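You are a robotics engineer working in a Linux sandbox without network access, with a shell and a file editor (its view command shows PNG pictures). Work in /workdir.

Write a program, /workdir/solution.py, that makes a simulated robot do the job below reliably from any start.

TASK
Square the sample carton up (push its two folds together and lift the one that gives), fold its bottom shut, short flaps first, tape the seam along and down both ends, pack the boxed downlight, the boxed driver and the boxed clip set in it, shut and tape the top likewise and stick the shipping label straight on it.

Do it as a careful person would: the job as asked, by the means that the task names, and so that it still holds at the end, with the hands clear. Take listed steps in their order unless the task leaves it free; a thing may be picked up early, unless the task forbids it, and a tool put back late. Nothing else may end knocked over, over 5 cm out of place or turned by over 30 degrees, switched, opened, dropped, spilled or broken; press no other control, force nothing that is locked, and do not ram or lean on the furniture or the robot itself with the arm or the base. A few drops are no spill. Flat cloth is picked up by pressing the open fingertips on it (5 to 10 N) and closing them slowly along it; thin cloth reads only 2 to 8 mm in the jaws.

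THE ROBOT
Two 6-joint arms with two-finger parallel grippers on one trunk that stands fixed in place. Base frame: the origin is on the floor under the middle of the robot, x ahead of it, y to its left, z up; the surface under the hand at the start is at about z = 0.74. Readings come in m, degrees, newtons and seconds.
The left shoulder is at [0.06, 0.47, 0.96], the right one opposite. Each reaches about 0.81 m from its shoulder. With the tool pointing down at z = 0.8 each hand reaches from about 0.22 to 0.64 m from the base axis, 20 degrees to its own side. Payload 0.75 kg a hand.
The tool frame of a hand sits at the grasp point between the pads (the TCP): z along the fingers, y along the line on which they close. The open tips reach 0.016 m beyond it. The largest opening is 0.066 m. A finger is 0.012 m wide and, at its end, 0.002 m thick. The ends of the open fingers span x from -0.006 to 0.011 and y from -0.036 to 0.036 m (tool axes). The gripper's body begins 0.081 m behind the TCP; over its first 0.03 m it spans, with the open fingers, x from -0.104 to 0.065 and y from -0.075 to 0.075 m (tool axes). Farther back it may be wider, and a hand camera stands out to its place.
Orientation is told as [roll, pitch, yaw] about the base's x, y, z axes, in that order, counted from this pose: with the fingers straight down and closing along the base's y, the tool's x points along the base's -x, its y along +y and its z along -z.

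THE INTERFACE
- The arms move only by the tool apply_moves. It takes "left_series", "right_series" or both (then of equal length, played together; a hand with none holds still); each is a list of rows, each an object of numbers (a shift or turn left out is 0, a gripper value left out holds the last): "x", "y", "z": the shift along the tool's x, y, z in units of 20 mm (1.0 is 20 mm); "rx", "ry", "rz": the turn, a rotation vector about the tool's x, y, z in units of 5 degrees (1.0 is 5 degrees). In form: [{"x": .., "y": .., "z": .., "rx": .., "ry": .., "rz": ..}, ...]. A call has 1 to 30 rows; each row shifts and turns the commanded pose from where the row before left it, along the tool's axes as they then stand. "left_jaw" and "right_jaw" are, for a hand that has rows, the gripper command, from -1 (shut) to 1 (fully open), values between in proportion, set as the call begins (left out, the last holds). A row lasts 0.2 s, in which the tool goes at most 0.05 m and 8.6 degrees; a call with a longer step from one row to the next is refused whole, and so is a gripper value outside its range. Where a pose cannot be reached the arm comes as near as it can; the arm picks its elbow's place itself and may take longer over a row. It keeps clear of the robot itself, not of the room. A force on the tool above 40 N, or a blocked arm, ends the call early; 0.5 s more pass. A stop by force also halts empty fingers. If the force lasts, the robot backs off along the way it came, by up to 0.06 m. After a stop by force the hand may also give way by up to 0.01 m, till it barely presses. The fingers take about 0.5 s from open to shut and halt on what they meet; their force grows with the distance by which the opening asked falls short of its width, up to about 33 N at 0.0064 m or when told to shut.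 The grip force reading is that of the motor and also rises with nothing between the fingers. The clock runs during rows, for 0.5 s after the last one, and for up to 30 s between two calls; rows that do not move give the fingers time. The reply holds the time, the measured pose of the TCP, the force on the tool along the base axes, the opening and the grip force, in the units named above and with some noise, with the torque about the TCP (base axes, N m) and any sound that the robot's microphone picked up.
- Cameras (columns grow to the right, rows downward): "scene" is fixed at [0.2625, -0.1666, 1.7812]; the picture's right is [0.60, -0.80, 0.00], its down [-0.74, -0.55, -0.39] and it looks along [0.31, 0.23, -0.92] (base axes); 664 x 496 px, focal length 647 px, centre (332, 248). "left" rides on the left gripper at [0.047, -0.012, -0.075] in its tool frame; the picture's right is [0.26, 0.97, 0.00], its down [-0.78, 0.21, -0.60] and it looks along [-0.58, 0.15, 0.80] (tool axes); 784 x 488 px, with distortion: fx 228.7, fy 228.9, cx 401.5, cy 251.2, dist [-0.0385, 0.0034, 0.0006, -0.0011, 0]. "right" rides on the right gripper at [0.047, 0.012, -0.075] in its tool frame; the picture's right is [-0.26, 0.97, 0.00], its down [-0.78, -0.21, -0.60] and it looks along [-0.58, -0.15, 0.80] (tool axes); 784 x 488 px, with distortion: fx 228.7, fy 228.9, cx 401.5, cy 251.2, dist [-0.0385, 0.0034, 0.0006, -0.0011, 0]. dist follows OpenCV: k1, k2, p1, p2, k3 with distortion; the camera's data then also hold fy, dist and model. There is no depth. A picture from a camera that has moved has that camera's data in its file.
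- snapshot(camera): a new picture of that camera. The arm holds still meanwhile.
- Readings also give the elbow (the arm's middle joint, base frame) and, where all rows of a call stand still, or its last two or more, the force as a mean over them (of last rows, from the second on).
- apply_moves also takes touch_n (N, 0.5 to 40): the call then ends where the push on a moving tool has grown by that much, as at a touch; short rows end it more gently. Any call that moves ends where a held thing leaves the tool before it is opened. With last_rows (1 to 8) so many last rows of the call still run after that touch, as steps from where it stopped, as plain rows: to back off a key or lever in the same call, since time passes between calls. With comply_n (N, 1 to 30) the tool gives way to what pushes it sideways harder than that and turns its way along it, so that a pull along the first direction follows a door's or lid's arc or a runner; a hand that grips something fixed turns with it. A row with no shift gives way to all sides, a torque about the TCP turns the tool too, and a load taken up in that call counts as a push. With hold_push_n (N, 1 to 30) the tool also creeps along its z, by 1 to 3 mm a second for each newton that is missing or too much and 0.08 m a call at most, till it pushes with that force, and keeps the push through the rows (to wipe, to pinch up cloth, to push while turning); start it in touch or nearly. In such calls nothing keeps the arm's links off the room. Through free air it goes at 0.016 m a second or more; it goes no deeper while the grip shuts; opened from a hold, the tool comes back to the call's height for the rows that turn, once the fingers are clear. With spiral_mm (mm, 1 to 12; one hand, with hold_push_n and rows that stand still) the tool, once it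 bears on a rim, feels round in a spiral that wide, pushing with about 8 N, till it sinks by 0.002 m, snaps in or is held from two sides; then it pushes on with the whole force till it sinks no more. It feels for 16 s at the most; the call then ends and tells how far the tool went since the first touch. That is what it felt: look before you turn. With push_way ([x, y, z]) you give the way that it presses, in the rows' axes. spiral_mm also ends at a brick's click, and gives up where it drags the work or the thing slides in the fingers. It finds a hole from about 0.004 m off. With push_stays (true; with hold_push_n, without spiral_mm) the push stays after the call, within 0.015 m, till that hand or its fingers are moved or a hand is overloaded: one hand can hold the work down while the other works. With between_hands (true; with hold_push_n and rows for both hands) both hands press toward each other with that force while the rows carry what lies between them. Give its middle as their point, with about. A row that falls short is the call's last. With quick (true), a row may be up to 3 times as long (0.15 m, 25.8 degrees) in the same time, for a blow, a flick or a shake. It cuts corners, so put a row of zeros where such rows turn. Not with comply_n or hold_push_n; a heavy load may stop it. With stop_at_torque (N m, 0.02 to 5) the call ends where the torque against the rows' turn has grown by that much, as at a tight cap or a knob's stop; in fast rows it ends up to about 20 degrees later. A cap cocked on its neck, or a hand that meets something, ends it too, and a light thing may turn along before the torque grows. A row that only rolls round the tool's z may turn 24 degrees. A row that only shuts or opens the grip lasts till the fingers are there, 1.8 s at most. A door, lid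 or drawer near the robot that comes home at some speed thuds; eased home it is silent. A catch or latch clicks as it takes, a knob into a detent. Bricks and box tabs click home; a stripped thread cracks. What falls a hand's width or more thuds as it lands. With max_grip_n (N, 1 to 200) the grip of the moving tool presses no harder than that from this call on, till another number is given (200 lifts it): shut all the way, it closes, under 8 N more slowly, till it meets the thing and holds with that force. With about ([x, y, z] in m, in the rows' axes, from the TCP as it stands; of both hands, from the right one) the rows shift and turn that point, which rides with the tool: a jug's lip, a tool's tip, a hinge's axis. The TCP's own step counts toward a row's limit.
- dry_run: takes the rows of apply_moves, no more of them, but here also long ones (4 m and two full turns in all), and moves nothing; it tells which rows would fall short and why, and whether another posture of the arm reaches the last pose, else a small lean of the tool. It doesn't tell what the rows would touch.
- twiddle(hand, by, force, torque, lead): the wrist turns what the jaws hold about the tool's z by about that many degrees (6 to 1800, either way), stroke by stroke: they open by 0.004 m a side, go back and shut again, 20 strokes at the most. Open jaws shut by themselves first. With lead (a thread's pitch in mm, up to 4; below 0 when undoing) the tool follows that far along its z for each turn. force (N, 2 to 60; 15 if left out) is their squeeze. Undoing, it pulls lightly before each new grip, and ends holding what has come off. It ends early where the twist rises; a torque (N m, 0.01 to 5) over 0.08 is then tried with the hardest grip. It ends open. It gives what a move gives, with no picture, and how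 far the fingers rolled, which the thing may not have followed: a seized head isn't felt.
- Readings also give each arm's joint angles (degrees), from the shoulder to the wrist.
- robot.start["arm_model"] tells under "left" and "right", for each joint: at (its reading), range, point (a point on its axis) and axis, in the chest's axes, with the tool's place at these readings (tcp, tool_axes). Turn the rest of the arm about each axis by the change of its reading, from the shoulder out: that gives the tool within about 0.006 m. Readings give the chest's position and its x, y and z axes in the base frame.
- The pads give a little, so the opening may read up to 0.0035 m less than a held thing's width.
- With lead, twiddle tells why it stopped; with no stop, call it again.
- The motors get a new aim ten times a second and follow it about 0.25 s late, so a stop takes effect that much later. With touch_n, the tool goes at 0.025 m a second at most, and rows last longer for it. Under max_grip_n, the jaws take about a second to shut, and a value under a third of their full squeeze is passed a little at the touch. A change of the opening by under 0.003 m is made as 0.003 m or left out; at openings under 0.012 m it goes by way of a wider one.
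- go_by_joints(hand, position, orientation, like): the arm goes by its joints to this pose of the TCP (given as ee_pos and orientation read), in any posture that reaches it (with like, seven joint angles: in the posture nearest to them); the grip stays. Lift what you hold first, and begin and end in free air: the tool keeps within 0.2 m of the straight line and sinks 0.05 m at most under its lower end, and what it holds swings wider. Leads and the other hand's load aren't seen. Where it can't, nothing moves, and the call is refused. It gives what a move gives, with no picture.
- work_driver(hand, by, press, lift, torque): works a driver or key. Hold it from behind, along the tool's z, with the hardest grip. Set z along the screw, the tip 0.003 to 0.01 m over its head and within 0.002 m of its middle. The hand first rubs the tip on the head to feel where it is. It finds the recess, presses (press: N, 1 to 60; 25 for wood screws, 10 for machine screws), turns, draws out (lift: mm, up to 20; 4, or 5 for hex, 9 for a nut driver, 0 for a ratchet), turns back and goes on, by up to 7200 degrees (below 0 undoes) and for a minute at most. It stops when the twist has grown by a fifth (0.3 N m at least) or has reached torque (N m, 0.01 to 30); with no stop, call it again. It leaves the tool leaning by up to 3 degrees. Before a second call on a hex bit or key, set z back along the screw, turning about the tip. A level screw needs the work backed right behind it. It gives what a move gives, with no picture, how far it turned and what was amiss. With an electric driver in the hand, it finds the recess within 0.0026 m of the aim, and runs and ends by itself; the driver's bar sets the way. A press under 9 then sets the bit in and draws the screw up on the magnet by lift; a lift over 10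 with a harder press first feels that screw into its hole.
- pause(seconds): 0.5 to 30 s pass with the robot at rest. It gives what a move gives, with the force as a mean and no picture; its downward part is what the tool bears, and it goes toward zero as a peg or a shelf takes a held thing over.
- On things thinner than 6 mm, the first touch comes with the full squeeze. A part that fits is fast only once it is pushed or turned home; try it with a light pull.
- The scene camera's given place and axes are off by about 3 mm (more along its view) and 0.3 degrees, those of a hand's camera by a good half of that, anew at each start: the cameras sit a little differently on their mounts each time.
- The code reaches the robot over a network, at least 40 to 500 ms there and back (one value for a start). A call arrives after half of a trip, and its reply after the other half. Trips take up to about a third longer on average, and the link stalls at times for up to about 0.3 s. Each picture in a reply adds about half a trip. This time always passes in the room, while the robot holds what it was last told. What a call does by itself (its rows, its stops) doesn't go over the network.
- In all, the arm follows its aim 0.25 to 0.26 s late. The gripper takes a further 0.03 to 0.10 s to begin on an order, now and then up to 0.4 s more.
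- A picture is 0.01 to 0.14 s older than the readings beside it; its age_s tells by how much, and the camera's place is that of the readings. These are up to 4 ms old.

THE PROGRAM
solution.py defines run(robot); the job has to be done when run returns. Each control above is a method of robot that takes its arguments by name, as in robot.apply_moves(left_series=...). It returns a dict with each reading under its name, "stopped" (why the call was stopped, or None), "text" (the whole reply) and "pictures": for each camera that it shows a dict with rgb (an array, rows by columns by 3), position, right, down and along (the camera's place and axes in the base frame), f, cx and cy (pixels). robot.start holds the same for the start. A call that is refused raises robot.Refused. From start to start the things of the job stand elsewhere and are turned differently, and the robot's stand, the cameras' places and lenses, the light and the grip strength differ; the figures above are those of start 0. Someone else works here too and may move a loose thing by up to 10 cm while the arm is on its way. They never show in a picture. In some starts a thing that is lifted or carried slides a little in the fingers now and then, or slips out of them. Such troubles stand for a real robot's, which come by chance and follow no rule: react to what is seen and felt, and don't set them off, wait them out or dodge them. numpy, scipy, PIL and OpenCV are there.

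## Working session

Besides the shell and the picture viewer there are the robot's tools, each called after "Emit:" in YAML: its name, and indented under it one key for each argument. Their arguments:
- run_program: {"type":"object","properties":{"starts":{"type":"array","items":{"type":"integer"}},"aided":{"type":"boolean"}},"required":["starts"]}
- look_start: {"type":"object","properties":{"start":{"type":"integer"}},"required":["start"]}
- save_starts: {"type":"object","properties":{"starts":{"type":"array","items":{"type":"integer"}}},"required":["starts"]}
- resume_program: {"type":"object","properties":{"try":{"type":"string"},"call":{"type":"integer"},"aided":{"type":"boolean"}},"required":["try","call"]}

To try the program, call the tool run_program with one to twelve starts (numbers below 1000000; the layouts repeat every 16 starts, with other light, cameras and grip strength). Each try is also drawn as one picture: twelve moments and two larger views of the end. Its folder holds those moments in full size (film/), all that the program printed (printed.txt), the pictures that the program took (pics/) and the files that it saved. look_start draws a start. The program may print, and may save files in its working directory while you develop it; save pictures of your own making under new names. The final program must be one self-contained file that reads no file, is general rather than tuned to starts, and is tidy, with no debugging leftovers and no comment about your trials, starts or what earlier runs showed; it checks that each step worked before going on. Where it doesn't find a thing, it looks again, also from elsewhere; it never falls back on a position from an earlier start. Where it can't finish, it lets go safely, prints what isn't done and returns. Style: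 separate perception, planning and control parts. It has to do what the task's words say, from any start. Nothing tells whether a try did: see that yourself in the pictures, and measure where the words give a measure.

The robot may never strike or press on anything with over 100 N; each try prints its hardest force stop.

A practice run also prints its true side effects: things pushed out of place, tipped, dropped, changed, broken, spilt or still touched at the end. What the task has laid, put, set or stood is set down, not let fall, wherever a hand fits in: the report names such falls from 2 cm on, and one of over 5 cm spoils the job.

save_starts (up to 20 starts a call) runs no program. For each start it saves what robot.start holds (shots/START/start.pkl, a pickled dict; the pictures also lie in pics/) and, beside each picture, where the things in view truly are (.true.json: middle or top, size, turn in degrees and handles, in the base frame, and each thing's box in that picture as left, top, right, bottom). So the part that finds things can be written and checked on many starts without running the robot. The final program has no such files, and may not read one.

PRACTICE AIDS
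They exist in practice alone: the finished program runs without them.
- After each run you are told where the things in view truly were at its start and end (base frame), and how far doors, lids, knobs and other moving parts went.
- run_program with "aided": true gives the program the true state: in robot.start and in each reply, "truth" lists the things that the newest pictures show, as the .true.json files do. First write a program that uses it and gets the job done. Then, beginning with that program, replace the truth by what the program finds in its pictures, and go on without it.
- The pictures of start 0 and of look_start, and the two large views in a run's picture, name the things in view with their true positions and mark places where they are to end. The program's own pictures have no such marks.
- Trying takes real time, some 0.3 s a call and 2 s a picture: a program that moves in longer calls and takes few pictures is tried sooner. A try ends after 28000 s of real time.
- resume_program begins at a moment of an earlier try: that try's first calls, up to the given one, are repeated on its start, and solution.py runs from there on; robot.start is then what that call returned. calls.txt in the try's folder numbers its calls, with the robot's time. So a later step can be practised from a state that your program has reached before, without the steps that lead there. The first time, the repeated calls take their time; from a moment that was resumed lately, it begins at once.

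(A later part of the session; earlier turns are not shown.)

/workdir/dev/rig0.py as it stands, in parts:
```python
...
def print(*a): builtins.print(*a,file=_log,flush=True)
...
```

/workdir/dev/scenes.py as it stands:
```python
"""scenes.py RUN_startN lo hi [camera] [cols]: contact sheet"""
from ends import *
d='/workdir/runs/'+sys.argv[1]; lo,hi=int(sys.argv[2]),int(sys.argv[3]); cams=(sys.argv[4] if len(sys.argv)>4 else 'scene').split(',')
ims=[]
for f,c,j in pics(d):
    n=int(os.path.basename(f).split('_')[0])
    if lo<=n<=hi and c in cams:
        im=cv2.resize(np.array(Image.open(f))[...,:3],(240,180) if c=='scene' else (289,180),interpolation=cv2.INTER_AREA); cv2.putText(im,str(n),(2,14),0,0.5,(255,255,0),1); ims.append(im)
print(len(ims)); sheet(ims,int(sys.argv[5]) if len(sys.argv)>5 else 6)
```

View /workdir/runs/120_start459/film.png

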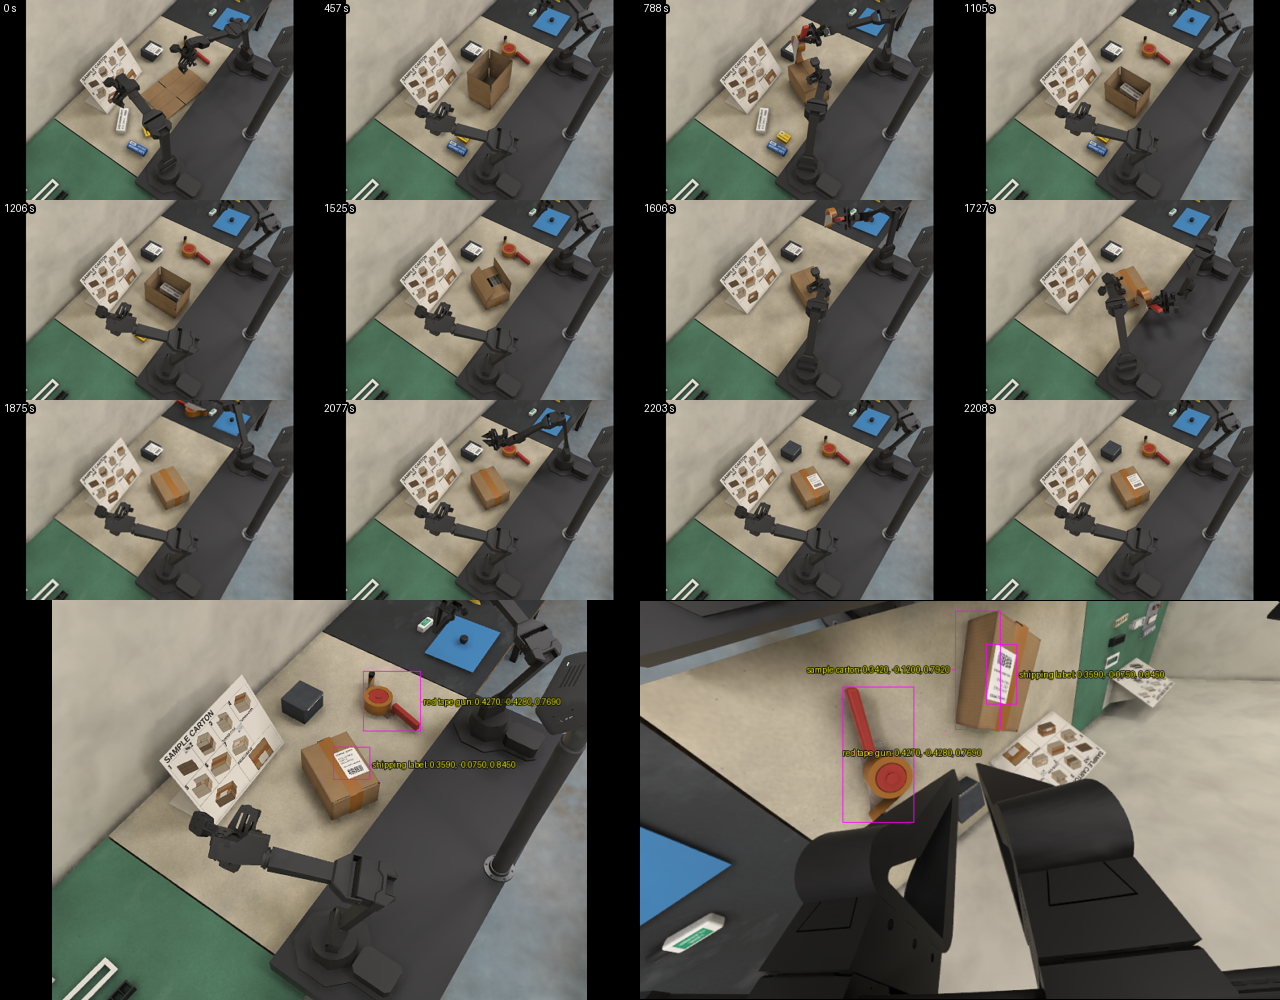

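```bash
cd /workdir; ./py dev/scenes.py 120_start459 408 590 scene 6; cp pics/m.png pics/m_a.png; ./py dev/scenes.py 120_start459 760 870 scene,right 6; cp pics/m.png pics/m_b.png; sed -n '430,450p;786,822p' runs/120_start459/calls.txt | tr '\n' ';'
```

```text
22
26
430 1068.3 s apply_moves;431 1070.0 s apply_moves;432 1071.6 s apply_moves;433 1076.0 s apply_moves;434 1077.9 s apply_moves;435 1080.2 s apply_moves;436 1081.9 s apply_moves;437 1088.3 s apply_moves;438 1091.7 s apply_moves;439 1093.5 s pause;440 1093.8 s snapshot;441 1094.4 s snapshot;442 1095.0 s snapshot;443 1097.9 s apply_moves;444 1101.1 s go_by_joints;445 1102.9 s pause;446 1103.2 s snapshot;447 1103.8 s snapshot;448 1104.4 s snapshot;449 1105.0 s snapshot;450 1105.6 s snapshot;786 1957.4 s pause;787 1957.8 s snapshot;788 1960.5 s apply_moves;789 1962.2 s apply_moves;790 1964.1 s apply_moves;791 1967.7 s apply_moves;792 1974.7 s apply_moves;793 1981.6 s apply_moves;794 1988.2 s apply_moves;795 1991.7 s apply_moves;796 1993.5 s apply_moves;797 1997.0 s apply_moves;798 1998.2 s go_by_joints;799 2000.0 s pause;800 2000.4 s snapshot;801 2001.0 s snapshot;802 2001.7 s snapshot;803 2009.0 s apply_moves;804 2010.8 s pause;805 2011.2 s snapshot;806 2014.1 s apply_moves;807 2016.0 s apply_moves;808 2017.9 s apply_moves;809 2021.1 s apply_moves;810 2023.4 s apply_moves;811 2025.2 s apply_moves;812 2028.9 s apply_moves;813 2029.9 s go_by_joints;814 2031.7 s pause;815 2032.1 s snapshot;816 2032.7 s snapshot;817 2033.3 s snapshot;818 2034.0 s snapshot;819 2034.6 s snapshot;820 2035.2 s snapshot;821 2041.0 s apply_moves;822 2042.8 s pause;
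```

View /workdir/pics/m_a.png

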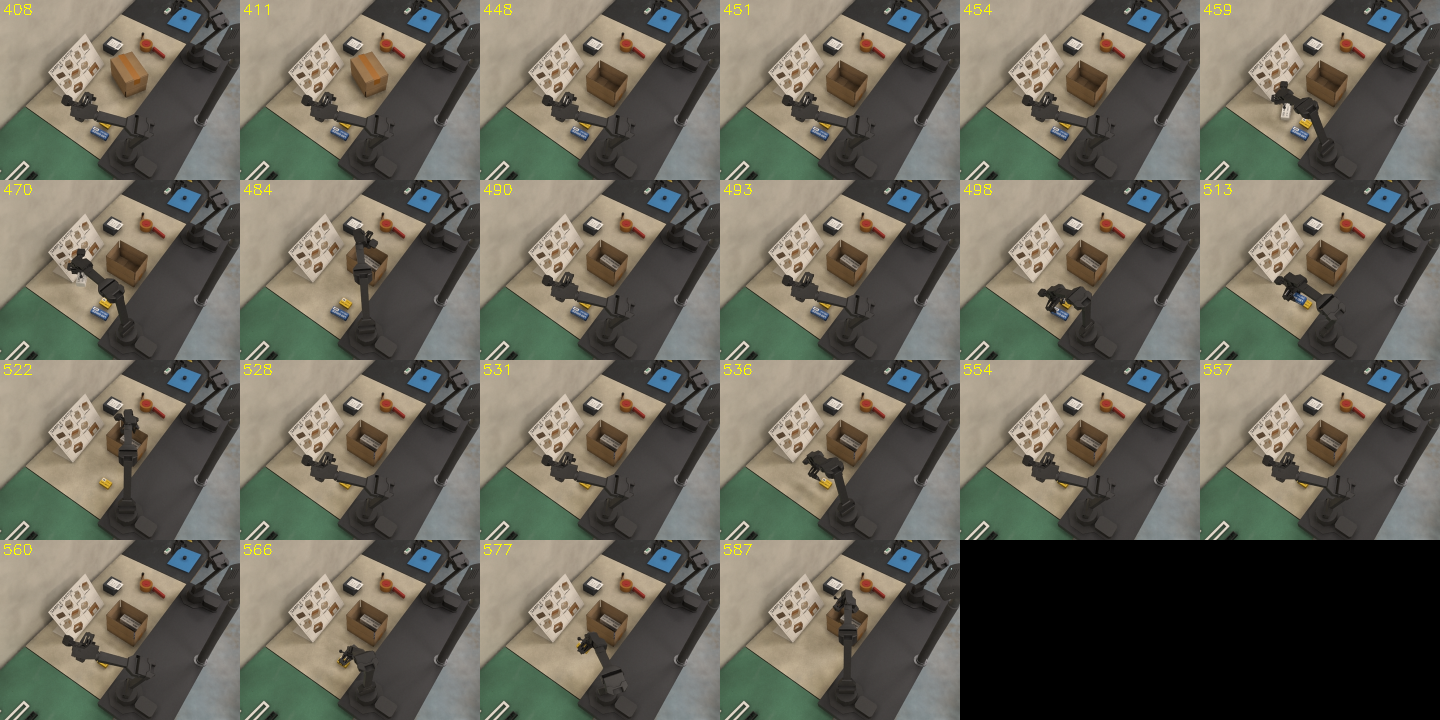

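View /workdir/pics/m_b.png

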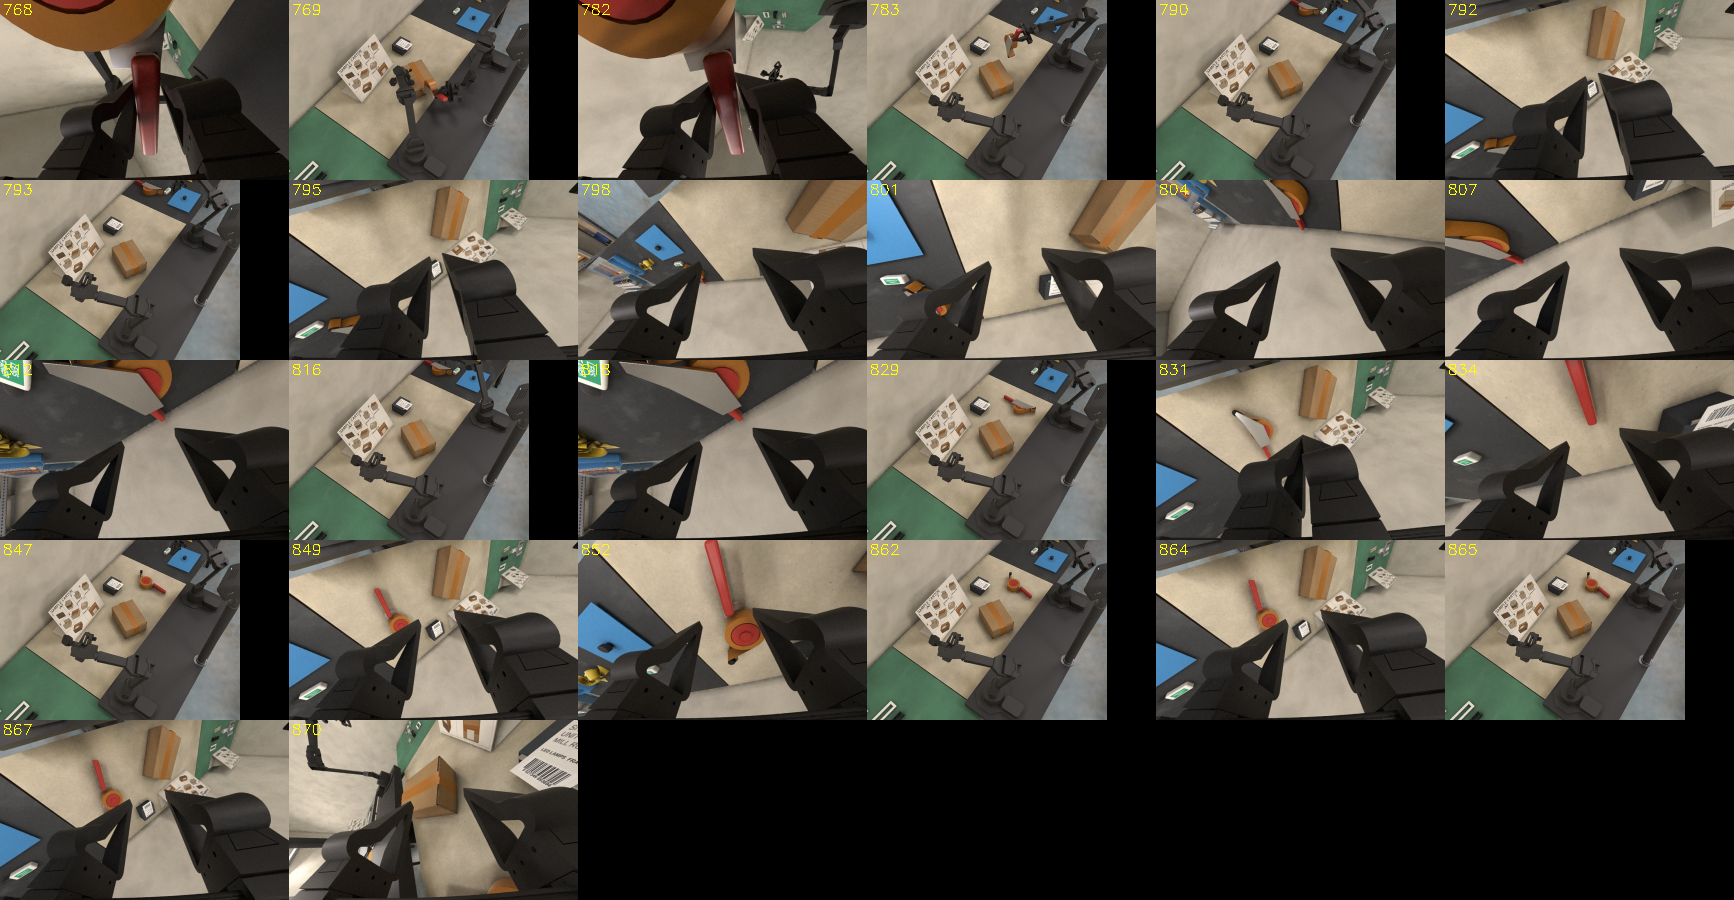

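```bash
cd /workdir; grep -n "#" solution.py | cut -c1-140 | head -70; echo; grep -n -i -E "open\(|pickle|\.json|imwrite|truth|trial|earlier run|debug" solution.py | cut -c1-140; python3 -m pyflakes solution.py 2>&1 | head; awk 'length>125' solution.py | wc -l; sed -n 1,22p solution.py; tail -32 solution.py
```

```text
29:# ======================================================================================
30:# Geometry
31:# ======================================================================================
231:# ======================================================================================
232:# The robot's shape
233:# ======================================================================================
319:# ======================================================================================
320:# The things' shapes
321:# ======================================================================================
327:# The seam runs along x over the shut flaps, and down the wall at each END.
420:# The tape gun about the middle of its bulk: x from handle to roller, y toward the roll, z across the tape.
435:# How it can rest: on its plate as it should, on its other side, upside down on its roll, and upright on its roller.
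449:# The label about its middle, x pointing along it toward its feeder.
463:# The leaflet about the middle of its foot; it leans back along x.
468:# ======================================================================================
469:# Perception: pictures, colours and outlines
470:# ======================================================================================
493:# The top view on which pictures are laid out; where things lie on it, and how far a falling gun may tumble.
798:# ======================================================================================
799:# Perception: where the hands and the cameras truly are
800:# ======================================================================================
877:# ======================================================================================
878:# Perception: the things
879:# ======================================================================================
1201:# ======================================================================================
1202:# Planning: paths and postures
1203:# ======================================================================================
1205:# A parked hand is up at its own side, and its camera looks at the middle of the table.
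1274:# ======================================================================================
1275:# Planning: room on the table, and grips on the boxes
1276:# ======================================================================================
1475:# ======================================================================================
1476:# Planning: squaring the carton up and turning it over
1477:# ======================================================================================
1617:# ======================================================================================
1618:# Planning: the flaps. All frames are given in the upright carton's own frame.
1619:# ======================================================================================
1699:# ======================================================================================
1700:# Planning: the tape gun. While it is held, the right arm's tool is the gun's frame moved to its roller.
1701:# ======================================================================================
1850:# The near wall takes no steeper gun: the strip of tape that runs down to the roller would lean on its edge.
1852:# Heights on an end wall: where the roller is first pressed on, and to which it then runs.
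1855:# How far sideways of its aim the roller ends at the first, second and third press, as the handle shifts in the jaws.
1857:# The torque about the grip with which the roller is to bear at the first, second and third taping; the widest pry.
1889:# ======================================================================================
1890:# Planning: packing. The hand is nearly as wide as the carton, so it leans to keep its body in the middle.
1891:# ======================================================================================
1958:# ======================================================================================
1959:# Planning: the label. It is held by the third that overhangs its feeder, which bends up along a hinge.
1960:# ======================================================================================
2031:# ======================================================================================
2032:# Control
2033:# ======================================================================================
2301:# ======================================================================================
2302:# The job
2303:# ======================================================================================
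2336:    # ---- troubles
2371:    # ---- getting about
2398:    # ---- looking
2516:    # ---- making room
2625:    # ---- squaring the carton up and turning it
2735:    # ---- the flaps
2822:    # ---- taping
3027:    # ---- packing
3071:    # ---- the label

862:        trial, solids = Calibration(values[3:]), flat_carton(*values[:3]).solids()
863:        return np.concatenate([found.misses(solids, trial.camera_frame(found.view)) + found.view.bias
864:                               - trial.edge_bias(found.view) for found in edges])
912:    found, trials = [], ((False, 0.65, 1.0), (True, 0.52, 0.65)) if near is None else ((True, 0.65, 1.0),)
915:            for lenient, least, worth in trials:
python3.13: No module named pyflakes
0
"""Squares up the sample carton, shuts and tapes it round the three boxes, and labels it.

The parts, in this order: geometry, the robot's and the things' shapes, perception, planning,
control, and the steps of the job. Units are metres, degrees, newtons and seconds.
"""
import copy
import itertools
import math
import re
from contextlib import suppress
from dataclasses import dataclass, field, replace
from functools import partial

import cv2
import numpy as np
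from scipy.ndimage import map_coordinates
from scipy.optimize import least_squares
from scipy.spatial.transform import Rotation


class Trouble(Exception):
    """A step cannot go on as planned."""
        self.rig.move(left=[self.left.aim.pushing().shifted(0.012 * Z), hover_over(self.left.aim.pushing())])
        self.park("left")
        self.see_carton()
        label = self.see_label(self.carton.frame @ LABEL_PLACE)
        if abs(wrap(label.yaw - self.carton.frame.yaw, 180)) > 8:
            raise Trouble("the label lies askew")

    def dab(self, label, spots):
        """Presses the left fingertips on one spot of the label after another, and stays on the last."""
        rig = self.rig
        if self.left.parked:
            self.approach("left", [dabbing(label, *spots[0], up=0.08), dabbing(label, THIRD), dabbing(label, -THIRD)], 0.0)
        else:
            rig.move(left=[self.left.aim.pushing().shifted(0.012 * Z)], speed=0.04)
        rig.move(left=[dabbing(label, *spots[0], up=0.012)], settle=True)
        label = label.shifted(-Z * rig.press(-Z, left=dabbing(label, *spots[0], 8))["left"])
        path = [self.left.aim]
        for spot in spots[1:]:
            path += [path[-1].pushing().shifted(0.01 * Z), dabbing(label, *spot, up=0.01)] + [dabbing(label, *spot, 8)] * 3
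        rig.move(left=path[1:], speed=0.04)


def run(robot):
    job = Job(robot)
    steps = job.steps()
    for done, (_, step) in enumerate(steps):
        try:
            job.persist(step)
        except Exception:
            job.undone += [words for words, _ in steps[done:]]
            break
    print("Not done: " + "; ".join(job.undone) if job.undone else "The carton is packed, taped and labelled.")
```

```bash
cd /workdir; cat > /tmp/unused.py <<'E'
import ast,re
s=open('solution.py').read()
t=ast.parse(s)
names=set()
for n in ast.walk(t):
    if isinstance(n,(ast.FunctionDef,ast.ClassDef)): names.add(n.name)
for n in t.body:
    if isinstance(n,ast.Assign):
        for tg in n.targets:
            for x in ast.walk(tg):
                if isinstance(x,ast.Name): names.add(x.id)
    if isinstance(n,(ast.Import,ast.ImportFrom)):
        for a in n.names: names.add((a.asname or a.name).split('.')[0])
print([n for n in names if len(re.findall(r'\b'+n+r'\b',s))<2 and not n.startswith('__')])
E
python3 /tmp/unused.py; grep -n "print(" solution.py | cut -c1-150
```

```text
['run']
2346:                print("Trouble:", trouble)
3142:    print("Not done: " + "; ".join(job.undone) if job.undone else "The carton is packed, taped and labelled.")
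```

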